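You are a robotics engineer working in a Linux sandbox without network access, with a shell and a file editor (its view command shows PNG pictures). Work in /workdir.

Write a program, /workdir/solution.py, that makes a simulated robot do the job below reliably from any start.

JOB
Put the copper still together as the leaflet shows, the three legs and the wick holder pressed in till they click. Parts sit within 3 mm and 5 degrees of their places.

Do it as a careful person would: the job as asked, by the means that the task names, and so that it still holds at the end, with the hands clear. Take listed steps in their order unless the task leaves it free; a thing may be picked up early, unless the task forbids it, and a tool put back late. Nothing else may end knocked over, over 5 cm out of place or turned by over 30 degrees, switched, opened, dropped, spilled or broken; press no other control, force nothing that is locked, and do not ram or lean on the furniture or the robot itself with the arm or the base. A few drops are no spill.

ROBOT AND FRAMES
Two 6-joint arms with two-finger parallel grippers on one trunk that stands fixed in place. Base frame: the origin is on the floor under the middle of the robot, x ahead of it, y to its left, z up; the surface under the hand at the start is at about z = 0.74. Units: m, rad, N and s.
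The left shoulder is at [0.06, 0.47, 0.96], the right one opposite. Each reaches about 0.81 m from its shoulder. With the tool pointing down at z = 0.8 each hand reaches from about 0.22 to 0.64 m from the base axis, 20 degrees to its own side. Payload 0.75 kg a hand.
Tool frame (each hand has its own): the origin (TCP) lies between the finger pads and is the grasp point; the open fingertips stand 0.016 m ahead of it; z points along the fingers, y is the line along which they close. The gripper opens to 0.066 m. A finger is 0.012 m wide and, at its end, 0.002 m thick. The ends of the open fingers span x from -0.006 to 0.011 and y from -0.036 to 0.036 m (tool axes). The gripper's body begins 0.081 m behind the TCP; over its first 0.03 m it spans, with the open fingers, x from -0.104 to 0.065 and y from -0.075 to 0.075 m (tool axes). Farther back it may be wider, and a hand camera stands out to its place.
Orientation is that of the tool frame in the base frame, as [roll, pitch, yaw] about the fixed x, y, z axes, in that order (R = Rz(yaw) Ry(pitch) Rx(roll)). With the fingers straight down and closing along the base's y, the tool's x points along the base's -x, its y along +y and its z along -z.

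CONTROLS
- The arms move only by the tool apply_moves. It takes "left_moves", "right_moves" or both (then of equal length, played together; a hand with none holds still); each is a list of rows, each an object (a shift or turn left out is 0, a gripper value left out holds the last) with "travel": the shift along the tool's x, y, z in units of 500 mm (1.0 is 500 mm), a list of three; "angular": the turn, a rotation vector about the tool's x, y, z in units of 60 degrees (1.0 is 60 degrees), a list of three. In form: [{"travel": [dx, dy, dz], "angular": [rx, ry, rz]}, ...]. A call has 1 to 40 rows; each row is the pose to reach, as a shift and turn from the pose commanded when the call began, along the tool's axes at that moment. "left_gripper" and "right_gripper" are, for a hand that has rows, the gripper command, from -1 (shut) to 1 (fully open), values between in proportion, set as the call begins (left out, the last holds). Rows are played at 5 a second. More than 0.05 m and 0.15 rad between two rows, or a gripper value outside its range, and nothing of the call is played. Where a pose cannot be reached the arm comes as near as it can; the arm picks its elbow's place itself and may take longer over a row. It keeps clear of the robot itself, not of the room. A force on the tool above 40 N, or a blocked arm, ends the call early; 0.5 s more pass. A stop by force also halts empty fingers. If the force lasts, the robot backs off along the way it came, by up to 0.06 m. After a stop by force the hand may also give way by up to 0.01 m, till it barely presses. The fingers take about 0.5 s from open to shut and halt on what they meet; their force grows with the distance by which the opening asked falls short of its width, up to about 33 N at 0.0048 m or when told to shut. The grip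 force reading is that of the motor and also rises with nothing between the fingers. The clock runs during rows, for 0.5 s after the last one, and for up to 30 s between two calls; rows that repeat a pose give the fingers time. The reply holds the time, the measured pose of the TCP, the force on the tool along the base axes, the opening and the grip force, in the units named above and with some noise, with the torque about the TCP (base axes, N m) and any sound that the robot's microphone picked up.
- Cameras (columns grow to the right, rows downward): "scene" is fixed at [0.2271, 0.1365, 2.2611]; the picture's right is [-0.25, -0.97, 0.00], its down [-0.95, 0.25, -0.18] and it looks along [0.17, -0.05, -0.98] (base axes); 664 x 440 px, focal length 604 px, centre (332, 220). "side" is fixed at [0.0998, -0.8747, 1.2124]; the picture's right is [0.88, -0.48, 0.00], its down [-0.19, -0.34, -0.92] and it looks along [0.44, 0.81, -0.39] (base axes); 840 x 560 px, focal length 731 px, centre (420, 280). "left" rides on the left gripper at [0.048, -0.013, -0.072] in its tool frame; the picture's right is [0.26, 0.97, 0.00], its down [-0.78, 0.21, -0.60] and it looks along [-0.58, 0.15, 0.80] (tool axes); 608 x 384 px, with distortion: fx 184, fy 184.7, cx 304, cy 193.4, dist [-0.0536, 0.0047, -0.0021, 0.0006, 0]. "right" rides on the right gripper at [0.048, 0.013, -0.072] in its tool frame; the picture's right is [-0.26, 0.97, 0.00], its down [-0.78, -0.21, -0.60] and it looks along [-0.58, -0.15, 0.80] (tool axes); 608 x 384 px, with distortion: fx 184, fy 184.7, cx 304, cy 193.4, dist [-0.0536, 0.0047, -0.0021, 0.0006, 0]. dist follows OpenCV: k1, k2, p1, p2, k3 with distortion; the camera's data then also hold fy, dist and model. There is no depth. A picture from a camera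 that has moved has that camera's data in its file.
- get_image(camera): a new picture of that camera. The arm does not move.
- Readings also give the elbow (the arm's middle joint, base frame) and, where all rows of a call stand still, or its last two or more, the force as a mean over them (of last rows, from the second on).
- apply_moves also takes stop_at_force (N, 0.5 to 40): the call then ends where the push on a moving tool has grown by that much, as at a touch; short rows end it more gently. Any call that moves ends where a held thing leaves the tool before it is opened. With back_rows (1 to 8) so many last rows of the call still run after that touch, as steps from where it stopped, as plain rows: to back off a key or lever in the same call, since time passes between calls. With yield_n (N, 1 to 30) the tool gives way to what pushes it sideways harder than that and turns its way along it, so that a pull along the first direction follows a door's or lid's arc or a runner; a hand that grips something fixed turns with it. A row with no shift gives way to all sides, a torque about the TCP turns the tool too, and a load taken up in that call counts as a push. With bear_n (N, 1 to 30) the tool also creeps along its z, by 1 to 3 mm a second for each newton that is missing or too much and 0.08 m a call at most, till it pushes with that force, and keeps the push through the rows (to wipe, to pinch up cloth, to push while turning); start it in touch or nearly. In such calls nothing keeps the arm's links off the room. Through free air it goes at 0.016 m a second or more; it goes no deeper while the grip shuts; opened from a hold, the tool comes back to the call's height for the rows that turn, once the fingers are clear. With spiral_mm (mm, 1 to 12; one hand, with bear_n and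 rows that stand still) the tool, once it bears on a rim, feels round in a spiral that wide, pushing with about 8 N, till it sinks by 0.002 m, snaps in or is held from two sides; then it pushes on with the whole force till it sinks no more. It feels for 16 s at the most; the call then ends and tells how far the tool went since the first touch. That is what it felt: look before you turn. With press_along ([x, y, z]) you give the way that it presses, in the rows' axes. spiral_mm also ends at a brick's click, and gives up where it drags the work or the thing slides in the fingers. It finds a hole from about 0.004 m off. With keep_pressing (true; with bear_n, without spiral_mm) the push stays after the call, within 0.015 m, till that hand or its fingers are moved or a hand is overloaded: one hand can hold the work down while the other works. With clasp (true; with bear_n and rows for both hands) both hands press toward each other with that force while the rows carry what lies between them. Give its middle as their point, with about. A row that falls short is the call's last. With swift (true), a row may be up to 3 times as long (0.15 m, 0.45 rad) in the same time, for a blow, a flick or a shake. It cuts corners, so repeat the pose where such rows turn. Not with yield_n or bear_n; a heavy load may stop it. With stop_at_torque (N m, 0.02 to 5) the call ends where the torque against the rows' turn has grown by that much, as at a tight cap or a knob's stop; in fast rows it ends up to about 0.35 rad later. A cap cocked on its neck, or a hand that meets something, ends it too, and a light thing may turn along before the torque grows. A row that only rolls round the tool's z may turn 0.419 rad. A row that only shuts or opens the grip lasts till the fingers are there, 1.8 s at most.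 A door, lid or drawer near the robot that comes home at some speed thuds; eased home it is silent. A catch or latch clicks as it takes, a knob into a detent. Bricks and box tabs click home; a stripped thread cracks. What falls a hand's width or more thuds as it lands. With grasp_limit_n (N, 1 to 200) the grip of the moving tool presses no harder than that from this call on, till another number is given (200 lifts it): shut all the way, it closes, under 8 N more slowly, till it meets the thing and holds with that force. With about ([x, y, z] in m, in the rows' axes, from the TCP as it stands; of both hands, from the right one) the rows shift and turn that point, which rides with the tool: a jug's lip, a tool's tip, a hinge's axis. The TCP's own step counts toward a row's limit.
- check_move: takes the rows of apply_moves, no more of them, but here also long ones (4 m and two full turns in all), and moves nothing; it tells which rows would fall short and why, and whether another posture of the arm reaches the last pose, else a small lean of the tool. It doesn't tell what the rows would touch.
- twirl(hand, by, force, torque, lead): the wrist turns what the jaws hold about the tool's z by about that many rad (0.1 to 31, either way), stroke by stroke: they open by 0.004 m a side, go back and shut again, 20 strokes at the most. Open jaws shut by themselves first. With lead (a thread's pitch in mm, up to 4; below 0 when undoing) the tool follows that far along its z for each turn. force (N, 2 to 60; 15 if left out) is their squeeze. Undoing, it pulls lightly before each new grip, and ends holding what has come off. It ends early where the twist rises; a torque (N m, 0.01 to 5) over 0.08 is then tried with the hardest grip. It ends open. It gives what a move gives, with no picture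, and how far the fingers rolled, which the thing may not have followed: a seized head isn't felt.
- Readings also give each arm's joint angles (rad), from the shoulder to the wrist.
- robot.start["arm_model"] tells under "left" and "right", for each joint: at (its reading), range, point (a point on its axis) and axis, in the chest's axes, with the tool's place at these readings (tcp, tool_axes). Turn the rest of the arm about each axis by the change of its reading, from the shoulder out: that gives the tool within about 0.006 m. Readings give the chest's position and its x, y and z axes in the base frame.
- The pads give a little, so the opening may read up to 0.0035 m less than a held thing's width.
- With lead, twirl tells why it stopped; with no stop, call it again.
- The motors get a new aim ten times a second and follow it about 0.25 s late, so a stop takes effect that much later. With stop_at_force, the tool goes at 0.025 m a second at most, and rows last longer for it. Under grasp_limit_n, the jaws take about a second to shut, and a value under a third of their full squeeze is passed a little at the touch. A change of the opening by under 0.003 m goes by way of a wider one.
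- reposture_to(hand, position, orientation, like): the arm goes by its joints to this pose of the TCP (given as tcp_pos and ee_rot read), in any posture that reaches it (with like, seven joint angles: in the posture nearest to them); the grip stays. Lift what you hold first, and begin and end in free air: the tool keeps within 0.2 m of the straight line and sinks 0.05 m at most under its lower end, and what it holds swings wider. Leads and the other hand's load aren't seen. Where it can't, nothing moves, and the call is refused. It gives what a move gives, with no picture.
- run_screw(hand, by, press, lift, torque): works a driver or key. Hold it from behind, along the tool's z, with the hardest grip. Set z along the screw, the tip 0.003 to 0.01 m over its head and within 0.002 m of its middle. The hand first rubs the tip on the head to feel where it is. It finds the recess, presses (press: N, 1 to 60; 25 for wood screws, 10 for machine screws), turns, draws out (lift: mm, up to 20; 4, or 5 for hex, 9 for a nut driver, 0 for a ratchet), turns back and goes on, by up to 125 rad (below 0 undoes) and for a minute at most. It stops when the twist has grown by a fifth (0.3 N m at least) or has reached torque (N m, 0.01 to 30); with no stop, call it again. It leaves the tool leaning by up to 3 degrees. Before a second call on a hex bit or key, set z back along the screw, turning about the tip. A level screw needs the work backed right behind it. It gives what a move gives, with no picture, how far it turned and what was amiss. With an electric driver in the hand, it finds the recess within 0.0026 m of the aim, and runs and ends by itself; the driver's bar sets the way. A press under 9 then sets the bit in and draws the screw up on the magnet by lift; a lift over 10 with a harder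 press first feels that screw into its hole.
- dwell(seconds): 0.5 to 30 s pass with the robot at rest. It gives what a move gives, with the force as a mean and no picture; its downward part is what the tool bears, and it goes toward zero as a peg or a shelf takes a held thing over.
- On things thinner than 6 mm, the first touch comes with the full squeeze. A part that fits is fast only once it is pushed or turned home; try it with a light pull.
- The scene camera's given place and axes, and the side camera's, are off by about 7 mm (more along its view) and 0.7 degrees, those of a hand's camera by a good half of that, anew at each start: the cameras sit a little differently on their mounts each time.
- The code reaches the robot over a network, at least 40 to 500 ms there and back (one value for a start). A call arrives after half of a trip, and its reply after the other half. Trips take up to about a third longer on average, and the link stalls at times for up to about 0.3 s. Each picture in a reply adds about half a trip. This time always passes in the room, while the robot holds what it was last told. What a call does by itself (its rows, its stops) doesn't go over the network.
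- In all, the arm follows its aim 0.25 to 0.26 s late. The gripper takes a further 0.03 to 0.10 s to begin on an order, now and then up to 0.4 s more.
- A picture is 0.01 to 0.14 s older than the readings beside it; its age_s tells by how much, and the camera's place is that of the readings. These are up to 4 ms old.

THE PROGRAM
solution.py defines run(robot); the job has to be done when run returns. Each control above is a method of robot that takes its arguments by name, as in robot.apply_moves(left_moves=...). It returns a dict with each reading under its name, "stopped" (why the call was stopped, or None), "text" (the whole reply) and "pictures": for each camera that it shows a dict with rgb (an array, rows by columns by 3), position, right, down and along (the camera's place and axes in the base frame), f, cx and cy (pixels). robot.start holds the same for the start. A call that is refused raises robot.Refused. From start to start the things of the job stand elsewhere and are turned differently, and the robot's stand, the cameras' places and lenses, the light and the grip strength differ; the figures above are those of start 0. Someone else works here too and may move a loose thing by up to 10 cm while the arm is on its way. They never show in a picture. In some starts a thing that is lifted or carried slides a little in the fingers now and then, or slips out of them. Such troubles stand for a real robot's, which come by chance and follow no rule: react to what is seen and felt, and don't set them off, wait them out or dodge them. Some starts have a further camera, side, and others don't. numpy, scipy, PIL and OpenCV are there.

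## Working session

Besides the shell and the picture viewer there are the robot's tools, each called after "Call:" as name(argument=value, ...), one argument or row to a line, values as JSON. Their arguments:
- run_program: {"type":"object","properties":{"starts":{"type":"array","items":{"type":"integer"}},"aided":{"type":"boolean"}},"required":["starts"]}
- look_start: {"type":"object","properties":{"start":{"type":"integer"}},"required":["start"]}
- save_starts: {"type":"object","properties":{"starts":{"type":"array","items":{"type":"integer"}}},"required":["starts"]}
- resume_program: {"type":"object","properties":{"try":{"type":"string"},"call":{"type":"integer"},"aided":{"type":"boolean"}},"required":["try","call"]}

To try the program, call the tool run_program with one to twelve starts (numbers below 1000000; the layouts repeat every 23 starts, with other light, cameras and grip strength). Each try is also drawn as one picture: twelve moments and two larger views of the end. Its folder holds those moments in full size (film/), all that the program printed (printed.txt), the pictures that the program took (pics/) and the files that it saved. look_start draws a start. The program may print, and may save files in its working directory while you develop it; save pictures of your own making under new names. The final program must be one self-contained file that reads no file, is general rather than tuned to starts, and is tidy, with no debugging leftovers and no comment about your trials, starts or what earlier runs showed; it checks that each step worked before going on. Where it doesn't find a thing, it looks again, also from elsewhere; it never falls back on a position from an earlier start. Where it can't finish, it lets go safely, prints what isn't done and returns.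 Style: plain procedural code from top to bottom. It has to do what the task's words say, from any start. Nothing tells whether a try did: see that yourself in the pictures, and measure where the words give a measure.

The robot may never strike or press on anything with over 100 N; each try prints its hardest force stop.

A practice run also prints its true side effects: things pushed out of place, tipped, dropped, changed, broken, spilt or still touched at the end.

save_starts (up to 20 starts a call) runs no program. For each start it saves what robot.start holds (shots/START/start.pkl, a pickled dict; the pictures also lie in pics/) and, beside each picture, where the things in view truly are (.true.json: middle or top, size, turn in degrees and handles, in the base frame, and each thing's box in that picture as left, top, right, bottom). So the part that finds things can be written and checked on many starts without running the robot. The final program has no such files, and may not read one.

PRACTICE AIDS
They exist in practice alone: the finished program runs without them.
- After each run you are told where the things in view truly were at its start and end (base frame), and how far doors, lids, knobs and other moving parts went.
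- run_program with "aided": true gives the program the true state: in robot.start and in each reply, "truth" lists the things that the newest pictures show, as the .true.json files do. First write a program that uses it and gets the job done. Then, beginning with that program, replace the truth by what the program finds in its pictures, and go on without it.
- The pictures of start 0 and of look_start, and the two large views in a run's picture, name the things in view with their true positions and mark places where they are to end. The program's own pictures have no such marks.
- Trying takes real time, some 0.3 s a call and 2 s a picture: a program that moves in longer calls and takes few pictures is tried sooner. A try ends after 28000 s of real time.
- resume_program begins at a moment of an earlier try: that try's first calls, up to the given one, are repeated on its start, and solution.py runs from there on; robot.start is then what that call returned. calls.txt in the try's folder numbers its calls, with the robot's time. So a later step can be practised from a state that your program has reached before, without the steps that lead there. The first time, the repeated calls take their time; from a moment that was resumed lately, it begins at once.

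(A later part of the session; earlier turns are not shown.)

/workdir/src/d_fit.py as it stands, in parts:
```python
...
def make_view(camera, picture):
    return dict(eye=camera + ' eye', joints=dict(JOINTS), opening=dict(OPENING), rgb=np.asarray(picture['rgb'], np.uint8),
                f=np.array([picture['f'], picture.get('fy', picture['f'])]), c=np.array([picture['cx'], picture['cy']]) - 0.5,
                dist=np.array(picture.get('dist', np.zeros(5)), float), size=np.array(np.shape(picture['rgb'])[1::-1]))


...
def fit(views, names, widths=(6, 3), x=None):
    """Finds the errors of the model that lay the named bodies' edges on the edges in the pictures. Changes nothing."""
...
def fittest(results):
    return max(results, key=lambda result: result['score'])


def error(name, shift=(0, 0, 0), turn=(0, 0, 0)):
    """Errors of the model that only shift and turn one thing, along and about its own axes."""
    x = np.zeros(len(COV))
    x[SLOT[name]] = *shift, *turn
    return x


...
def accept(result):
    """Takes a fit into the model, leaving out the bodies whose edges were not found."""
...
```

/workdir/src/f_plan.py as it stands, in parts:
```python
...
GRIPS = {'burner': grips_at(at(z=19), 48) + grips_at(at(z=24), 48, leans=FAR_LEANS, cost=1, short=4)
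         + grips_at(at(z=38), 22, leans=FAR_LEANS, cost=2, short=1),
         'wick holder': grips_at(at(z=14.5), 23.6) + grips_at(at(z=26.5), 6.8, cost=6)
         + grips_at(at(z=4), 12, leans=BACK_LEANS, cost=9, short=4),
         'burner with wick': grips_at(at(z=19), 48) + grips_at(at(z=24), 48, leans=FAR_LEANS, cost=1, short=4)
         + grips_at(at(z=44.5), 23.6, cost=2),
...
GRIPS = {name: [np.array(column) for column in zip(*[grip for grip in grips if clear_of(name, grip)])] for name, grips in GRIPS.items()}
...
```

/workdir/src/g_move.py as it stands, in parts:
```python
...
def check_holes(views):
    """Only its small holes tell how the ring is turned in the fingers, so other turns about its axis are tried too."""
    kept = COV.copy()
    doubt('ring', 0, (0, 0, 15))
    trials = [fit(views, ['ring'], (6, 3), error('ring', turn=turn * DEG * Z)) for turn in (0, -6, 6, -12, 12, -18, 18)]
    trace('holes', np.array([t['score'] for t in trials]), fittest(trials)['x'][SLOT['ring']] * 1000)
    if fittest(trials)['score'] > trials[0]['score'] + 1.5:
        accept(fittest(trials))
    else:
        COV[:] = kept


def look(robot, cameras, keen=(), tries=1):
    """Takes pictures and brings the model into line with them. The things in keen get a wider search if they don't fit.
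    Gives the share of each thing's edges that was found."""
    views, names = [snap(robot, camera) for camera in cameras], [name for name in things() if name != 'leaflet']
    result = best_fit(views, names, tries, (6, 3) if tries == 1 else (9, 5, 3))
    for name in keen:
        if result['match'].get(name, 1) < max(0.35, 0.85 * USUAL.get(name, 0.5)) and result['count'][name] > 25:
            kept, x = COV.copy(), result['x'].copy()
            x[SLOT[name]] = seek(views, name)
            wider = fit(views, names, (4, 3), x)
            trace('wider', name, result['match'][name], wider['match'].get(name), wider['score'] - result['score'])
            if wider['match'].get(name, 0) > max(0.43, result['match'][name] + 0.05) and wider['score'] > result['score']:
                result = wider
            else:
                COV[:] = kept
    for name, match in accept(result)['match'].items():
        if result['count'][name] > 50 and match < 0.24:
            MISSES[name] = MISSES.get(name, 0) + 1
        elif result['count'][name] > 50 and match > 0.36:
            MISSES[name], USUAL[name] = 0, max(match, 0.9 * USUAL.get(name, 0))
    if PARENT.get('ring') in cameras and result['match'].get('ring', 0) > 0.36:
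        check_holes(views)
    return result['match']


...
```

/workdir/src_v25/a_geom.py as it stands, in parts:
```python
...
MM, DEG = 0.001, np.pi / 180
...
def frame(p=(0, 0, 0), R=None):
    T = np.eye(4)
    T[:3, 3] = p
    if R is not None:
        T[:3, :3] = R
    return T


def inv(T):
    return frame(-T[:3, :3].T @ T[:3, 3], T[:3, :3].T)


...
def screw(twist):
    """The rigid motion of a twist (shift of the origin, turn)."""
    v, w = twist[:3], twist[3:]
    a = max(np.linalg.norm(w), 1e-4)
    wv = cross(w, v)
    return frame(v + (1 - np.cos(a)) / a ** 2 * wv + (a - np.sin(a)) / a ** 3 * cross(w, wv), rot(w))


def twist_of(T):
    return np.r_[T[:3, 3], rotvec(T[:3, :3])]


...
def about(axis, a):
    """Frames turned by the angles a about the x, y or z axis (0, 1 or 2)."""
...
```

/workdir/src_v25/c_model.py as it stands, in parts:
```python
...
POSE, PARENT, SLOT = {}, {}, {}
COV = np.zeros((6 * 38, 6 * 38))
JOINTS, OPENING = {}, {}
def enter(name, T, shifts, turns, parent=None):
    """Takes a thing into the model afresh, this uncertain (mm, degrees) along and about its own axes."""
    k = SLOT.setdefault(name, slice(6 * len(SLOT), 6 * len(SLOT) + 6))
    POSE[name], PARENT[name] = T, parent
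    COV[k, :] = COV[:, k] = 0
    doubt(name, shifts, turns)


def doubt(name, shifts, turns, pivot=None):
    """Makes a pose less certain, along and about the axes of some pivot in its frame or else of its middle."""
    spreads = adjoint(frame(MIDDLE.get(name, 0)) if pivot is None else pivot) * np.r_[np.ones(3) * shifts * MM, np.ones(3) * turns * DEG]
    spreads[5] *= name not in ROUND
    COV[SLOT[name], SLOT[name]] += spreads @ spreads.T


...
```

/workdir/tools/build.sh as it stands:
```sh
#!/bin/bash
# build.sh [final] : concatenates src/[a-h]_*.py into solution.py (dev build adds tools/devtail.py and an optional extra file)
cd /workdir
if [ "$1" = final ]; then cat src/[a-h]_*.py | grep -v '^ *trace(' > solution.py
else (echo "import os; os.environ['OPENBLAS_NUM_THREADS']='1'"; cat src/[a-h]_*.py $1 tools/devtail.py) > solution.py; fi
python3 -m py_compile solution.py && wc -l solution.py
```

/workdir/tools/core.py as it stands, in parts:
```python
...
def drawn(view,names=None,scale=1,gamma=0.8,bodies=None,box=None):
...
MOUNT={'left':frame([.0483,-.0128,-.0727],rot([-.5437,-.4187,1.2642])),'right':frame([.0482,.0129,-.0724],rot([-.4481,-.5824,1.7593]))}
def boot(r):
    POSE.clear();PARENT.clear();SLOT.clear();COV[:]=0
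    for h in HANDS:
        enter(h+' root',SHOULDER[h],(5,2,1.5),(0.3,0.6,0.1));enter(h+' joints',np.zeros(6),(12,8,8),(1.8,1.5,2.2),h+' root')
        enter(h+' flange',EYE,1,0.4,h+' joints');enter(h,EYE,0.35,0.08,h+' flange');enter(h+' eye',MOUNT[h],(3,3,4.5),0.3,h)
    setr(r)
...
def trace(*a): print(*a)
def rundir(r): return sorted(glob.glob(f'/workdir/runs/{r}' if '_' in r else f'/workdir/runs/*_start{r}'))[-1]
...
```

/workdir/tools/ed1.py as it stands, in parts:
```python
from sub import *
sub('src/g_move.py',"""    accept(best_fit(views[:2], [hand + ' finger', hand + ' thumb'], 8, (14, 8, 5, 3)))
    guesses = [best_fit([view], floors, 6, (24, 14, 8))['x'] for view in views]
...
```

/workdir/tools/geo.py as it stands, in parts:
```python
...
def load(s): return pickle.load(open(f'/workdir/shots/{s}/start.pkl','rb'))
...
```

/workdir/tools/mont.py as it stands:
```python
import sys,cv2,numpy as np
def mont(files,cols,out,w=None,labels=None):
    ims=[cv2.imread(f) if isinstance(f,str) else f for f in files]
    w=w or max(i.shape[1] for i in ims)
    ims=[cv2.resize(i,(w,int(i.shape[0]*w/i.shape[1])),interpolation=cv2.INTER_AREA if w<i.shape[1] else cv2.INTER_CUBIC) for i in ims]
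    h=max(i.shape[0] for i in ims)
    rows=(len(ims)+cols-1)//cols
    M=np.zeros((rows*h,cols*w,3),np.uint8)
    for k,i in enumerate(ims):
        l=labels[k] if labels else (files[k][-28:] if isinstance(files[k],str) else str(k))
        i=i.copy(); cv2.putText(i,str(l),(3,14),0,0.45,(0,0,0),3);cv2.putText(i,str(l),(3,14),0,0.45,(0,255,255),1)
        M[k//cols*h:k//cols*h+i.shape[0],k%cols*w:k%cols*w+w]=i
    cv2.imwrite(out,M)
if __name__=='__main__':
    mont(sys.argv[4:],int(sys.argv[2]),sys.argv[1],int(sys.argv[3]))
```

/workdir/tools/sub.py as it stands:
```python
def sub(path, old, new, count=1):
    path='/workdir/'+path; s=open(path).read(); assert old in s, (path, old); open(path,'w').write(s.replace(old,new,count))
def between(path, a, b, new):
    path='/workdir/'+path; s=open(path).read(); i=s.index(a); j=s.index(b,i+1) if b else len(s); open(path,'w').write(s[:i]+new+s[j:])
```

```bash
cd /workdir/tools; export OPENBLAS_NUM_THREADS=1; cat > x5.py <<'E'
from core import *
# ring in hand in start 135, rebuilt from the saved pictures
st=pickle.load(open('/workdir/shots/135/start.pkl','rb'));d=rundir('135');boot(st);p=st['pictures']['left']
pic=lambda i:dict(make_view('left',p),rgb=np.ascontiguousarray(cv2.imread(f'{d}/v{i:03d}.png')[...,::-1]))
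views=[pic(2),pic(3)]
accept(fittest(fit(views,['left finger','left thumb'],(14,8,5,3),error('left eye',s*MM)) for s in np.mgrid[-8:9:4,-6:7:4,-15:16:6].reshape(3,-1).T))
print(twist_of(inv(MOUNT['left'])@POSE['left eye'])*1000)
OPENING['left']=0.0192;ims=[]
for i in (112,113,123,190,195):
    v=[pic(i)];best=(-9,)
    for G in GRIPS['ring'][0][:26*6:1]:
        enter('ring',frame(Z*0.005)@inv(G),3,6,'left');r=fit(v,['ring'],(14,7,3))
        if r['score']>best[0]: best=(r['score'],POSE['ring']@screw(r['x'][SLOT['ring']]),r['match'])
    print(i,best[0],best[2]);T=best[1]
    for spin in (0,3,-5,8,-13,17):
        enter('ring',T@about(2,spin*DEG),0.2,0.3,'left');t=time.time();check_holes(v)
        print('   ',spin,'->',twist_of(inv(T)@POSE['ring'])*1000,f'{time.time()-t:.1f}s')
    ims.append(drawn(v[0],['ring','left finger','left thumb']))
mont(ims,3,'/workdir/v/a.png',608,['']*5)
E
python3 x5.py
```

```text
[ 4.73 -0.77 11.85  3.16  0.97 -5.49]
112 19.20240375924416 {'ring': 0.8360308261405293}
holes [22.01 17.72 17.65 18.5  17.78 18.22 17.09] [-0.    0.   -0.   -0.05 -0.26  0.44]
    0 -> [0. 0. 0. 0. 0. 0.] 0.1s
holes [21.9  21.93 18.01 18.04 17.94 18.32 17.14] [  0.     0.    -0.    -0.11  -0.26 -51.91]
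    3 -> [ 0.    0.    0.   -0.   -0.   52.36] 0.1s
holes [17.76 18.62 21.97 18.49 17.33 18.32 17.5 ] [-0.   -0.   -0.   -0.08 -0.27 87.63]
    -5 -> [-0.   -0.   -0.   -0.1  -0.27  0.36] 0.1s
holes [17.77 21.86 18.12 21.9  17.51 17.8  16.94] [  -0.     -0.     -0.     -0.1    -0.27 -139.04]
    8 -> [-0.   -0.   -0.   -0.08 -0.27  0.59] 0.1s
holes [18.69 18.8  18.24 19.   21.51 18.6  20.24] [ -0.     0.     0.    -0.07  -0.24 227.21]
    -13 -> [-0.    0.    0.   -0.1  -0.23  0.32] 0.1s
holes [17.71 18.03 17.55 18.76 17.43 21.31 17.18] [   0.      0.     -0.     -0.08   -0.22 -296.11]
    17 -> [ 0.    0.   -0.   -0.05 -0.22  0.59] 0.1s
113 16.616606034877854 {'ring': 0.7567585012520701}
holes [19.25 15.31 15.19 15.65 15.16 15.33 14.43] [-0.   -0.   -0.   -0.1  -0.31  0.35]
    0 -> [0. 0. 0. 0. 0. 0.] 0.1s
holes [19.15 19.1  15.25 15.15 15.3  15.51 14.44] [ -0.    -0.    -0.    -0.1   -0.25 -52.05]
    3 -> [ 0.    0.    0.   -0.    0.   52.36] 0.1s
holes [15.43 15.88 19.12 15.68 14.99 15.6  14.9 ] [-0.   -0.   -0.   -0.09 -0.3  87.54]
    -5 -> [-0.   -0.   -0.   -0.1  -0.3   0.27] 0.1s
holes [15.25 19.13 15.48 15.31 14.73 15.02 14.4 ] [  -0.     -0.     -0.     -0.13   -0.24 -139.18]
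    8 -> [-0.   -0.   -0.   -0.11 -0.25  0.44] 0.1s
holes [16.03 16.01 15.13 16.1  18.86 15.93 16.17] [ -0.    -0.    -0.    -0.1   -0.25 227.21]
    -13 -> [-0.   -0.   -0.   -0.13 -0.24  0.32] 0.1s
holes [14.98 15.42 14.83 15.01 14.73 18.61 14.35] [  -0.     -0.     -0.     -0.09   -0.28 -296.03]
    17 -> [-0.   -0.   -0.   -0.05 -0.29  0.68] 0.1s
123 5.351746339944567 {'ring': 0.4716647276081673}
holes [6.28 6.42 6.24 5.51 5.9  4.71 5.33] [ -0.    -0.     0.01   0.16   0.1  -60.64]
    0 -> [0. 0. 0. 0. 0. 0.] 0.1s
holes [6.12 6.31 6.03 5.9  5.74 5.32 5.13] [  -0.     -0.01    0.01    0.19    0.08 -116.25]
    3 -> [ 0.    0.    0.    0.   -0.   52.36] 0.1s
holes [6.43 6.03 6.23 5.16 6.07 5.05 5.59] [ 0.   -0.    0.01  0.17  0.09 23.65]
    -5 -> [  0.     0.     0.     0.     0.   -87.27] 0.1s
holes [6.15 6.24 6.12 6.15 5.51 5.5  6.83] [ -0.     0.     0.02   0.07   0.16 365.65]
    8 -> [  0.     0.     0.    -0.     0.   139.63] 0.1s
holes [5.76 5.41 5.85 4.95 6.21 4.32 5.67] [  0.    -0.01   0.01   0.1    0.11 159.16]
    -13 -> [   0.      0.      0.     -0.      0.   -226.89] 0.1s
holes [5.86 6.09 5.75 6.09 7.58 5.65 6.26] [ -0.     0.     0.02   0.18   0.24 208.72]
    17 -> [ -0.     0.     0.02   0.14   0.26 505.42] 0.1s
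190 19.323869144501796 {'ring': 0.8568706639814304}
holes [22.69 18.72 18.82 19.3  18.49 19.19 17.81] [-0.01  0.    0.   -0.1  -0.34  0.57]
    0 -> [0. 0. 0. 0. 0. 0.] 0.1s
holes [22.74 22.64 18.78 18.81 18.6  18.95 17.83] [ -0.01   0.     0.    -0.11  -0.31 -51.85]
    3 -> [ 0.    0.    0.    0.   -0.   52.36] 0.1s
holes [18.78 19.49 22.61 19.44 18.6  18.88 18.18] [-0.    0.    0.   -0.09 -0.31 87.73]
    -5 -> [-0.    0.    0.   -0.11 -0.31  0.47] 0.1s
holes [18.88 22.58 18.76 18.38 18.11 18.71 17.84] [  -0.      0.      0.     -0.09   -0.27 -138.98]
    8 -> [-0.    0.    0.   -0.07 -0.28  0.64] 0.1s
holes [19.58 19.18 18.62 19.53 22.28 19.39 18.13] [ -0.     0.     0.    -0.06  -0.26 227.24]
    -13 -> [-0.    0.    0.   -0.09 -0.25  0.34] 0.1s
holes [18.38 18.75 18.32 18.64 18.07 22.03 17.85] [  -0.      0.      0.     -0.09   -0.27 -296.02]
    17 -> [-0.    0.    0.   -0.05 -0.28  0.69] 0.1s
195 4.9219949025427345 {'ring': 0.45372887192432376}
holes [5.81 5.23 5.41 4.84 5.26 3.98 4.16] [-0.   -0.01  0.   -0.43  0.24 -6.94]
    0 -> [0. 0. 0. 0. 0. 0.] 0.1s
holes [5.69 5.85 5.37 5.01 5.36 4.24 4.42] [ -0.    -0.01   0.01  -0.33   0.13 -75.63]
    3 -> [ 0.    0.    0.   -0.   -0.   52.36] 0.1s
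holes [5.31 4.94 5.81 4.35 5.05 3.95 4.93] [-0.   -0.01  0.01 -0.43  0.25 84.95]
    -5 -> [  0.     0.     0.    -0.    -0.   -87.27] 0.1s
holes [5.49 5.82 5.6  5.71 4.7  4.41 4.14] [  -0.     -0.01    0.01   -0.25    0.29 -135.83]
    8 -> [  0.     0.     0.    -0.     0.   139.63] 0.1s
holes [4.73 4.53 5.14 3.78 5.51 3.69 5.27] [ -0.    -0.01   0.    -0.44   0.27 199.92]
    -13 -> [   0.      0.      0.      0.     -0.   -226.89] 0.1s
holes [5.01 5.54 4.76 5.3  7.04 5.29 5.55] [ -0.01   0.01   0.03  -0.17   0.95 243.45]
    17 -> [ -0.01   0.     0.03  -0.31   0.92 540.16] 0.1s
```

View /workdir/v/a.png

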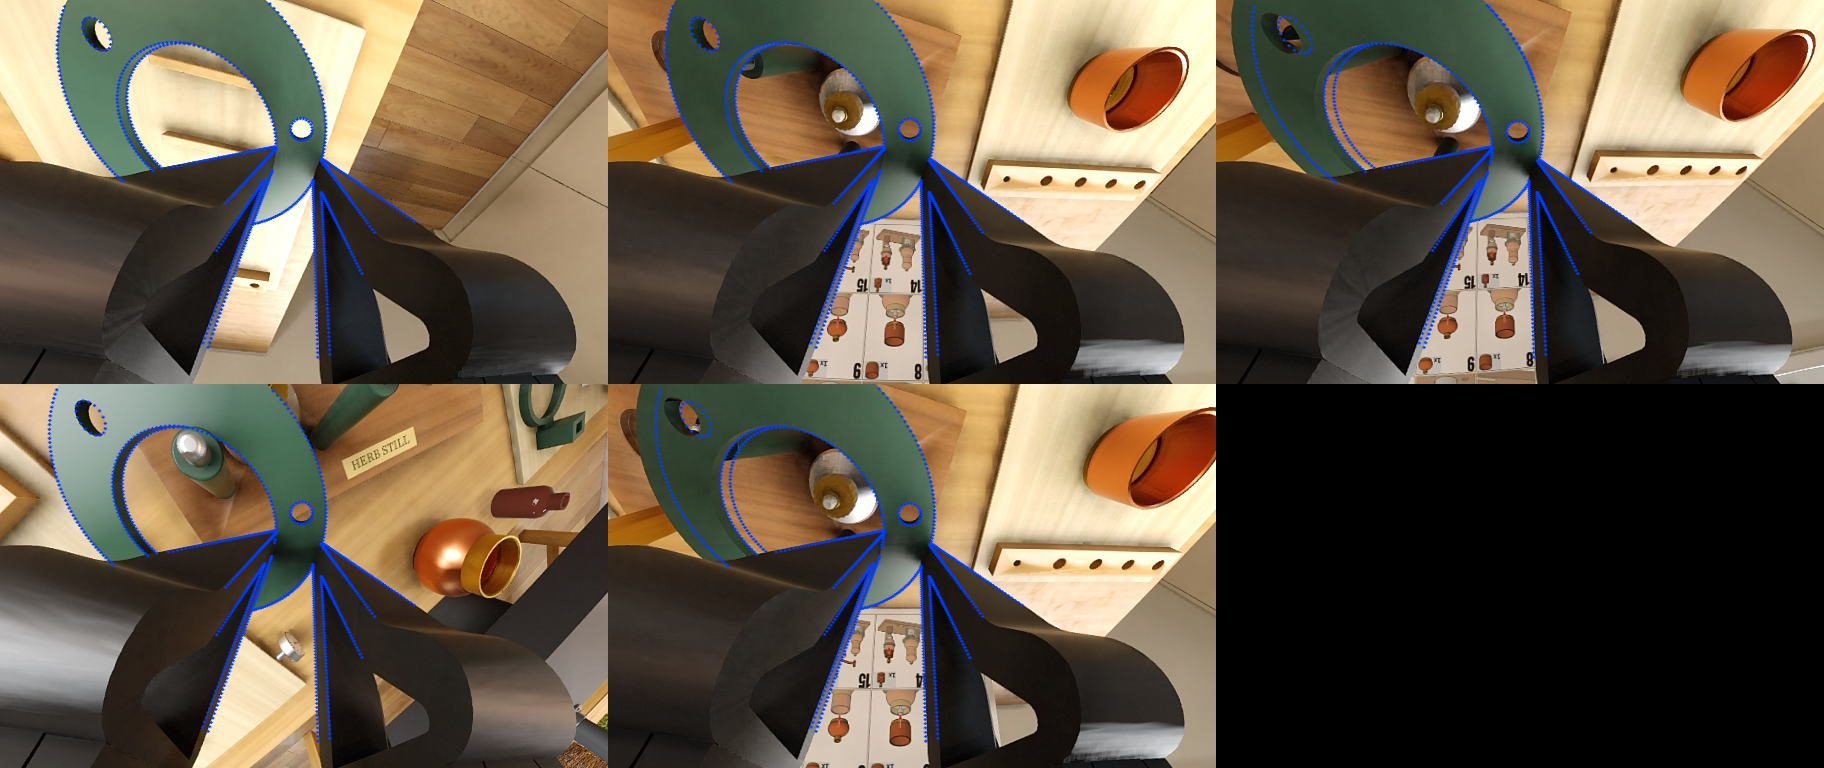

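```bash
cd /workdir/tools; export OPENBLAS_NUM_THREADS=1; cat > ed3.py <<'E'
from sub import *
between('src/g_move.py',"    kept = COV.copy()\n    doubt('ring'","def look(","""    kept, before = COV.copy(), fit(views, ['ring'])
    doubt('ring', 0, (0, 0, 15))
    turned = fittest(fit(views, ['ring'], x=error('ring', turn=turn * DEG * Z)) for turn in range(-18, 19, 6))
    trace('holes', turned['score'] - before['score'], turned['x'][SLOT['ring']] * 1000)
    if turned['score'] > before['score'] + 2:
        accept(turned)
    else:
        COV[:] = kept


""")
sub('src/g_move.py',"result['match'].get('ring', 0) > 0.36:","result['match'].get('ring', 0) > 0.52:")
E
python3 ed3.py; python3 x5.py | grep -v holes | head -16; cd ..; tools/build.sh
```

```text
[ 4.73 -0.77 11.85  3.16  0.97 -5.49]
112 19.20240375924416 {'ring': 0.8360308261405293}
    0 -> [0. 0. 0. 0. 0. 0.] 0.1s
    3 -> [ 0.    0.   -0.   -0.11 -0.26  0.45] 0.1s
    -5 -> [-0.    0.   -0.   -0.07 -0.25  0.41] 0.1s
    8 -> [-0.    0.   -0.   -0.06 -0.27  0.48] 0.1s
    -13 -> [-0.    0.   -0.   -0.08 -0.22  0.34] 0.1s
    17 -> [-0.    0.   -0.   -0.04 -0.22  0.64] 0.1s
113 16.603917894111444 {'ring': 0.7561418732458528}
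    0 -> [0. 0. 0. 0. 0. 0.] 0.1s
    3 -> [ 0.   -0.    0.   -0.1  -0.21  0.31] 0.1s
    -5 -> [-0.   -0.   -0.   -0.1  -0.23  0.36] 0.1s
    8 -> [-0.   -0.    0.   -0.07 -0.22  0.39] 0.1s
    -13 -> [-0.    0.   -0.   -0.12 -0.27  0.35] 0.1s
    17 -> [-0.   -0.   -0.   -0.03 -0.28  0.59] 0.1s
123 5.391879405438496 {'ring': 0.472488409529637}
2301 solution.py
```

Call:
run_program(
  starts=[135,139,140,141,142,143,144,146],
  aided=true,
)

```text
start 135: the program ran to its end; ended at 1101 s after 801 calls; force stops 0; side effects: none; picture: runs/030_start135/film.png
truly, at the start (base frame, m): still base middle [0.521, 0.116, 0.827], turned -102.0 degrees; spirit burner middle [0.749, 0.398, 0.759], turned 121.0 degrees; pot ring middle [0.391, 0.482, 0.759], turned -91.0 degrees; copper pot middle [0.33, 0.084, 0.775], turned -22.0 degrees; herb grid middle [0.351, 0.2, 0.753], turned 41.0 degrees; herb column middle [0.509, 0.396, 0.771], turned -83.0 degrees; onion head middle [0.349, -0.278, 0.774], turned -99.0 degrees; catch bottle middle [0.312, -0.037, 0.77], turned 110.0 degrees; porcelain funnel middle [0.367, -0.205, 0.766], turned 109.0 degrees; cooler bracket middle [0.389, -0.12, 0.763], turned 88.0 degrees; cooling pot middle [0.5, -0.2, 0.787], turned 167.0 degrees; cooling coil middle [0.391, -0.425, 0.784], turned 135.0 degrees; swan neck pipe middle [0.601, -0.204, 0.787], turned -91.0 degrees; thermometer middle [0.381, 0.282, 0.755], turned 1.0 degrees; wick holder middle [0.473, 0.336, 0.762], turned -84.0 degrees; stand leg middle [0.606, 0.512, 0.793], turned -91.0 degrees
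truly, at the end (base frame, m): still base middle [0.514, 0.12, 0.827], turned -99.0 degrees; spirit burner middle [0.52, 0.185, 0.777], turned 121.0 degrees; pot ring middle [0.521, 0.185, 0.833], turned -99.0 degrees; copper pot middle [0.521, 0.186, 0.862], turned 0.0 degrees; herb grid middle [0.52, 0.186, 0.894], turned 72.0 degrees; herb column middle [0.52, 0.185, 0.91], turned -102.0 degrees; onion head middle [0.521, 0.185, 0.95], turned -77.0 degrees; catch bottle middle [0.499, 0.042, 0.788], turned 140.0 degrees; porcelain funnel middle [0.499, 0.042, 0.822], turned -141.0 degrees; cooler bracket middle [0.512, 0.04, 0.896], turned -99.0 degrees; cooling pot middle [0.499, 0.042, 0.884], turned -131.0 degrees; cooling coil middle [0.499, 0.042, 0.903], turned -51.0 degrees; swan neck pipe middle [0.509, 0.113, 0.973], turned -99.0 degrees; thermometer middle [0.52, 0.184, 1.007], turned 118.0 degrees; wick holder middle [0.52, 0.185, 0.802], turned -145.0 degrees; stand leg middle [0.493, 0.151, 0.796], turned -79.0 degrees
calls 801 pics 359 cpu 172 wall 1565 mem 382

start 139: the program ran to its end; ended at 1083 s after 723 calls; force stops 0; side effects: none; picture: runs/030_start139/film.png
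truly, at the start (base frame, m): still base middle [0.409, 0.047, 0.827], turned -45.0 degrees; spirit burner middle [0.279, 0.301, 0.759], turned -145.0 degrees; pot ring middle [0.375, 0.412, 0.759], turned -90.0 degrees; copper pot middle [0.391, 0.258, 0.783], turned 157.0 degrees; herb grid middle [0.533, 0.409, 0.761], turned -169.0 degrees; herb column middle [0.52, 0.243, 0.771], turned 148.0 degrees; onion head middle [0.52, -0.206, 0.774], turned 103.0 degrees; catch bottle middle [0.575, -0.435, 0.77], turned -135.0 degrees; porcelain funnel middle [0.481, -0.375, 0.766], turned -34.0 degrees; cooler bracket middle [0.312, -0.163, 0.763], turned -85.0 degrees; cooling pot middle [0.384, -0.411, 0.779], turned 61.0 degrees; cooling coil middle [0.677, -0.335, 0.784], turned 131.0 degrees; swan neck pipe middle [0.584, -0.256, 0.787], turned -92.0 degrees; thermometer middle [0.754, 0.358, 0.751], turned -80.0 degrees; wick holder middle [0.643, 0.294, 0.752], turned 89.0 degrees; stand leg middle [0.59, 0.445, 0.793], turned -90.0 degrees
truly, at the end (base frame, m): still base middle [0.41, 0.05, 0.827], turned -44.0 degrees; spirit burner middle [0.36, 0.092, 0.777], turned 170.0 degrees; pot ring middle [0.361, 0.092, 0.833], turned -164.0 degrees; copper pot middle [0.362, 0.092, 0.862], turned 142.0 degrees; herb grid middle [0.361, 0.093, 0.894], turned 146.0 degrees; herb column middle [0.362, 0.093, 0.91], turned 113.0 degrees; onion head middle [0.362, 0.092, 0.95], turned 159.0 degrees; catch bottle middle [0.465, -0.008, 0.788], turned -99.0 degrees; porcelain funnel middle [0.464, -0.008, 0.822], turned 2.0 degrees; cooler bracket middle [0.474, 0.001, 0.896], turned -44.0 degrees; cooling pot middle [0.465, -0.009, 0.884], turned 89.0 degrees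; cooling coil middle [0.465, -0.009, 0.903], turned 167.0 degrees; swan neck pipe middle [0.414, 0.041, 0.973], turned -45.0 degrees; thermometer middle [0.363, 0.092, 1.007], turned -115.0 degrees; wick holder middle [0.36, 0.092, 0.802], turned -107.0 degrees; stand leg middle [0.372, 0.05, 0.796], turned -145.0 degrees
calls 723 pics 311 cpu 174 wall 1537 mem 400

start 140: the program ran to its end; ended at 973 s after 654 calls; force stops 0; side effects: none; picture: runs/030_start140/film.png
truly, at the start (base frame, m): still base middle [0.547, 0.089, 0.827], turned -77.0 degrees; spirit burner middle [0.693, 0.37, 0.759], turned -41.0 degrees; pot ring middle [0.375, 0.462, 0.759], turned -90.0 degrees; copper pot middle [0.325, 0.33, 0.783], turned -78.0 degrees; herb grid middle [0.398, 0.222, 0.753], turned 95.0 degrees; herb column middle [0.345, 0.126, 0.763], turned 15.0 degrees; onion head middle [0.502, -0.132, 0.774], turned -89.0 degrees; catch bottle middle [0.693, -0.181, 0.77], turned 160.0 degrees; porcelain funnel middle [0.416, -0.372, 0.758], turned 67.0 degrees; cooler bracket middle [0.356, -0.064, 0.76], turned 29.0 degrees; cooling pot middle [0.508, -0.362, 0.779], turned 74.0 degrees; cooling coil middle [0.339, -0.287, 0.792], turned -109.0 degrees; swan neck pipe middle [0.583, -0.219, 0.787], turned -89.0 degrees; thermometer middle [0.399, 0.557, 0.751], turned 33.0 degrees; wick holder middle [0.555, 0.451, 0.762], turned -7.0 degrees; stand leg middle [0.59, 0.495, 0.793], turned -90.0 degrees
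truly, at the end (base frame, m): still base middle [0.547, 0.089, 0.827], turned -77.0 degrees; spirit burner middle [0.529, 0.152, 0.777], turned -78.0 degrees; pot ring middle [0.528, 0.151, 0.833], turned -77.0 degrees; copper pot middle [0.528, 0.151, 0.862], turned -86.0 degrees; herb grid middle [0.528, 0.151, 0.894], turned 148.0 degrees; herb column middle [0.528, 0.151, 0.91], turned 29.0 degrees; onion head middle [0.528, 0.151, 0.95], turned -56.0 degrees; catch bottle middle [0.561, 0.009, 0.788], turned 149.0 degrees; porcelain funnel middle [0.562, 0.01, 0.822], turned 20.0 degrees; cooler bracket middle [0.574, 0.013, 0.896], turned -77.0 degrees; cooling pot middle [0.562, 0.01, 0.884], turned 7.0 degrees; cooling coil middle [0.562, 0.009, 0.903], turned 14.0 degrees; swan neck pipe middle [0.667, -0.227, 0.749], turned -111.0 degrees; thermometer middle [0.399, 0.557, 0.751], turned 33.0 degrees; wick holder middle [0.529, 0.152, 0.802], turned -54.0 degrees; stand leg middle [0.516, 0.109, 0.796], turned -177.0 degrees
Not in place: pipe, thermometer
calls 654 pics 275 cpu 150 wall 1346 mem 379

start 141: the program ran to its end; ended at 1393 s after 794 calls; force stops 0; side effects: none; picture: runs/030_start141/film.png
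truly, at the start (base frame, m): still base middle [0.482, 0.042, 0.827], turned -89.0 degrees; spirit burner middle [0.698, 0.476, 0.759], turned -173.0 degrees; pot ring middle [0.375, 0.412, 0.759], turned -90.0 degrees; copper pot middle [0.335, 0.045, 0.775], turned 122.0 degrees; herb grid middle [0.356, 0.169, 0.753], turned -63.0 degrees; herb column middle [0.499, 0.222, 0.77], turned 93.0 degrees; onion head middle [0.454, -0.446, 0.766], turned -154.0 degrees; catch bottle middle [0.481, -0.142, 0.778], turned 113.0 degrees; porcelain funnel middle [0.415, -0.266, 0.766], turned 126.0 degrees; cooler bracket middle [0.275, -0.147, 0.759], turned -179.0 degrees; cooling pot middle [0.672, -0.252, 0.779], turned 8.0 degrees; cooling coil middle [0.338, -0.255, 0.792], turned -129.0 degrees; swan neck pipe middle [0.595, -0.255, 0.787], turned -90.0 degrees; thermometer middle [0.295, 0.315, 0.751], turned -29.0 degrees; wick holder middle [0.665, 0.407, 0.754], turned 146.0 degrees; stand leg middle [0.59, 0.445, 0.793], turned -90.0 degrees
truly, at the end (base frame, m): still base middle [0.482, 0.043, 0.827], turned -89.0 degrees; spirit burner middle [0.477, 0.108, 0.777], turned 167.0 degrees; pot ring middle [0.478, 0.108, 0.833], turned -89.0 degrees; copper pot middle [0.478, 0.107, 0.862], turned 132.0 degrees; herb grid middle [0.478, 0.108, 0.894], turned -14.0 degrees; herb column middle [0.478, 0.108, 0.91], turned 83.0 degrees; onion head middle [0.478, 0.108, 0.95], turned 156.0 degrees; catch bottle middle [0.479, -0.037, 0.788], turned 102.0 degrees; porcelain funnel middle [0.479, -0.037, 0.822], turned 126.0 degrees; cooler bracket middle [0.492, -0.037, 0.896], turned -89.0 degrees; cooling pot middle [0.479, -0.036, 0.884], turned 30.0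 degrees; cooling coil middle [0.479, -0.036, 0.903], turned -149.0 degrees; swan neck pipe middle [0.478, 0.036, 0.973], turned -90.0 degrees; thermometer middle [0.478, 0.108, 1.007], turned -70.0 degrees; wick holder middle [0.477, 0.108, 0.802], turned 17.0 degrees; stand leg middle [0.456, 0.07, 0.796], turned 170.0 degrees
calls 794 pics 343 cpu 269 wall 1666 mem 493

start 142: the program ran to its end; ended at 958 s after 666 calls; force stops 0; side effects: none; picture: runs/030_start142/film.png
truly, at the start (base frame, m): still base middle [0.538, 0.029, 0.827], turned -91.0 degrees; spirit burner middle [0.711, 0.327, 0.759], turned 87.0 degrees; pot ring middle [0.357, 0.428, 0.759], turned -90.0 degrees; copper pot middle [0.334, 0.277, 0.783], turned 42.0 degrees; herb grid middle [0.33, 0.158, 0.753], turned -164.0 degrees; herb column middle [0.442, 0.253, 0.771], turned 102.0 degrees; onion head middle [0.414, -0.169, 0.774], turned -122.0 degrees; catch bottle middle [0.31, -0.237, 0.778], turned 98.0 degrees; porcelain funnel middle [0.443, -0.401, 0.758], turned 82.0 degrees; cooler bracket middle [0.356, 0.002, 0.755], turned -114.0 degrees; cooling pot middle [0.677, -0.215, 0.779], turned 76.0 degrees; cooling coil middle [0.359, -0.405, 0.788], turned -160.0 degrees; swan neck pipe middle [0.595, -0.255, 0.787], turned -90.0 degrees; thermometer middle [0.53, 0.475, 0.759], turned 97.0 degrees; wick holder middle [0.688, 0.383, 0.754], turned -76.0 degrees; stand leg middle [0.572, 0.461, 0.793], turned -90.0 degrees
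truly, at the end (base frame, m): still base middle [0.539, 0.029, 0.827], turned -91.0 degrees; spirit burner middle [0.535, 0.094, 0.777], turned 87.0 degrees; pot ring middle [0.536, 0.094, 0.833], turned 149.0 degrees; copper pot middle [0.537, 0.093, 0.862], turned 12.0 degrees; herb grid middle [0.538, 0.093, 0.894], turned 75.0 degrees; herb column middle [0.537, 0.093, 0.91], turned 92.0 degrees; onion head middle [0.537, 0.094, 0.95], turned -107.0 degrees; catch bottle middle [0.533, -0.051, 0.788], turned 57.0 degrees; porcelain funnel middle [0.534, -0.05, 0.822], turned 72.0 degrees; cooler bracket middle [0.547, -0.051, 0.896], turned -91.0 degrees; cooling pot middle [0.535, -0.051, 0.884], turned 87.0 degrees; cooling coil middle [0.534, -0.051, 0.903], turned -61.0 degrees; swan neck pipe middle [0.535, 0.021, 0.973], turned -91.0 degrees; thermometer middle [0.536, 0.094, 1.007], turned 96.0 degrees; wick holder middle [0.535, 0.094, 0.802], turned -96.0 degrees; stand leg middle [0.513, 0.056, 0.796], turned -131.0 degrees
calls 666 pics 284 cpu 138 wall 1380 mem 348

start 143: the program ran to its end; ended at 1345 s after 878 calls; force stops 0; side effects: none; picture: runs/030_start143/film.png
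truly, at the start (base frame, m): still base middle [0.537, 0.095, 0.827], turned -87.0 degrees; spirit burner middle [0.544, 0.556, 0.762], turned 59.0 degrees; pot ring middle [0.375, 0.462, 0.759], turned -90.0 degrees; copper pot middle [0.502, 0.319, 0.783], turned -3.0 degrees; herb grid middle [0.729, 0.471, 0.753], turned -115.0 degrees; herb column middle [0.374, 0.192, 0.763], turned 10.0 degrees; onion head middle [0.386, 0.095, 0.766], turned 98.0 degrees; catch bottle middle [0.269, -0.273, 0.758], turned 94.0 degrees; porcelain funnel middle [0.441, -0.289, 0.766], turned 44.0 degrees; cooler bracket middle [0.362, -0.026, 0.755], turned -15.0 degrees; cooling pot middle [0.549, -0.376, 0.779], turned 136.0 degrees; cooling coil middle [0.409, -0.149, 0.792], turned 174.0 degrees; swan neck pipe middle [0.595, -0.205, 0.787], turned -90.0 degrees; thermometer middle [0.43, 0.302, 0.759], turned -92.0 degrees; wick holder middle [0.285, 0.208, 0.754], turned 114.0 degrees; stand leg middle [0.59, 0.495, 0.793], turned -90.0 degrees
truly, at the end (base frame, m): still base middle [0.536, 0.095, 0.827], turned -88.0 degrees; spirit burner middle [0.529, 0.16, 0.777], turned 41.0 degrees; pot ring middle [0.529, 0.16, 0.833], turned -88.0 degrees; copper pot middle [0.529, 0.16, 0.862], turned -12.0 degrees; herb grid middle [0.528, 0.16, 0.894], turned 146.0 degrees; herb column middle [0.529, 0.159, 0.91], turned 31.0 degrees; onion head middle [0.53, 0.159, 0.95], turned 121.0 degrees; catch bottle middle [0.534, 0.015, 0.788], turned -155.0 degrees; porcelain funnel middle [0.535, 0.015, 0.822], turned 30.0 degrees; cooler bracket middle [0.548, 0.015, 0.896], turned -88.0 degrees; cooling pot middle [0.536, 0.014, 0.884], turned -120.0 degrees; cooling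 coil middle [0.535, 0.014, 0.903], turned -163.0 degrees; swan neck pipe middle [0.531, 0.087, 0.973], turned -88.0 degrees; thermometer middle [0.529, 0.16, 1.007], turned -127.0 degrees; wick holder middle [0.529, 0.16, 0.802], turned 137.0 degrees; stand leg middle [0.509, 0.121, 0.796], turned -129.0 degrees
calls 878 pics 359 cpu 211 wall 1789 mem 351

start 144: the program ran to its end; ended at 1087 s after 705 calls; force stops 0; side effects: none; picture: runs/030_start144/film.png
truly, at the start (base frame, m): still base middle [0.541, 0.078, 0.827], turned -93.0 degrees; spirit burner middle [0.419, 0.289, 0.767], turned -63.0 degrees; pot ring middle [0.382, 0.415, 0.759], turned -89.0 degrees; copper pot middle [0.363, 0.17, 0.775], turned 147.0 degrees; herb grid middle [0.756, 0.331, 0.753], turned -31.0 degrees; herb column middle [0.391, -0.009, 0.763], turned -42.0 degrees; onion head middle [0.505, -0.157, 0.774], turned -85.0 degrees; catch bottle middle [0.299, 0.037, 0.77], turned -19.0 degrees; porcelain funnel middle [0.535, -0.43, 0.758], turned 95.0 degrees; cooler bracket middle [0.393, -0.153, 0.763], turned -112.0 degrees; cooling pot middle [0.346, -0.385, 0.787], turned 78.0 degrees; cooling coil middle [0.441, -0.394, 0.789], turned 7.0 degrees; swan neck pipe middle [0.593, -0.238, 0.787], turned -85.0 degrees; thermometer middle [0.282, 0.395, 0.751], turned -104.0 degrees; wick holder middle [0.332, 0.334, 0.762], turned 179.0 degrees; stand leg middle [0.597, 0.452, 0.793], turned -89.0 degrees
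truly, at the end (base frame, m): still base middle [0.541, 0.078, 0.827], turned -93.0 degrees; spirit burner middle [0.54, 0.143, 0.777], turned -56.0 degrees; pot ring middle [0.541, 0.143, 0.833], turned -93.0 degrees; copper pot middle [0.542, 0.142, 0.862], turned 164.0 degrees; herb grid middle [0.541, 0.142, 0.894], turned -115.0 degrees; herb column middle [0.542, 0.142, 0.91], turned -15.0 degrees; onion head middle [0.542, 0.143, 0.95], turned -108.0 degrees; catch bottle middle [0.533, -0.002, 0.788], turned -63.0 degrees; porcelain funnel middle [0.533, -0.001, 0.822], turned 81.0 degrees; cooler bracket middle [0.547, -0.002, 0.896], turned -93.0 degrees; cooling pot middle [0.533, -0.001, 0.884], turned 153.0 degrees; cooling coil middle [0.533, -0.001, 0.903], turned 122.0 degrees; swan neck pipe middle [0.537, 0.07, 0.973], turned -94.0 degrees; thermometer middle [0.543, 0.142, 1.007], turned 94.0 degrees; wick holder middle [0.54, 0.143, 0.803], turned 166.0 degrees; stand leg middle [0.517, 0.106, 0.796], turned 154.0 degrees
calls 705 pics 307 cpu 147 wall 1540 mem 389

start 146: the program ran to its end; ended at 987 s after 641 calls; force stops 0; side effects: none; picture: runs/030_start146/film.png
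truly, at the start (base frame, m): still base middle [0.473, 0.013, 0.827], turned 22.0 degrees; spirit burner middle [0.492, 0.426, 0.767], turned -86.0 degrees; pot ring middle [0.375, 0.362, 0.759], turned -90.0 degrees; copper pot middle [0.341, 0.192, 0.783], turned -3.0 degrees; herb grid middle [0.524, 0.245, 0.761], turned -95.0 degrees; herb column middle [0.696, 0.278, 0.763], turned -18.0 degrees; onion head middle [0.506, -0.512, 0.766], turned 125.0 degrees; catch bottle middle [0.541, -0.212, 0.778], turned -16.0 degrees; porcelain funnel middle [0.555, -0.143, 0.758], turned -143.0 degrees; cooler bracket middle [0.296, -0.226, 0.761], turned 24.0 degrees; cooling pot middle [0.31, -0.37, 0.787], turned -118.0 degrees; cooling coil middle [0.418, -0.269, 0.792], turned 83.0 degrees; swan neck pipe middle [0.595, -0.305, 0.787], turned -90.0 degrees; thermometer middle [0.407, 0.445, 0.751], turned -88.0 degrees; wick holder middle [0.579, 0.449, 0.754], turned -142.0 degrees; stand leg middle [0.59, 0.395, 0.793], turned -90.0 degrees
truly, at the end (base frame, m): still base middle [0.426, 0.045, 0.827], turned 19.0 degrees; spirit burner middle [0.365, 0.021, 0.777], turned -137.0 degrees; pot ring middle [0.366, 0.02, 0.833], turned -102.0 degrees; copper pot middle [0.366, 0.02, 0.862], turned -14.0 degrees; herb grid middle [0.366, 0.02, 0.894], turned -156.0 degrees; herb column middle [0.365, 0.019, 0.91], turned -59.0 degrees; onion head middle [0.366, 0.02, 0.95], turned -176.0 degrees; catch bottle middle [0.503, 0.067, 0.788], turned 6.0 degrees; porcelain funnel middle [0.502, 0.067, 0.822], turned -27.0 degrees; cooler bracket middle [0.498, 0.079, 0.896], turned 19.0 degrees; cooling pot middle [0.503, 0.068, 0.884], turned 154.0 degrees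; cooling coil middle [0.503, 0.067, 0.903], turned 3.0 degrees; swan neck pipe middle [0.435, 0.043, 0.973], turned 19.0 degrees; thermometer middle [0.367, 0.02, 1.007], turned -179.0 degrees; wick holder middle [0.365, 0.021, 0.802], turned -104.0 degrees; stand leg middle [0.408, 0.012, 0.796], turned -121.0 degrees
calls 641 pics 274 cpu 158 wall 1447 mem 421
```

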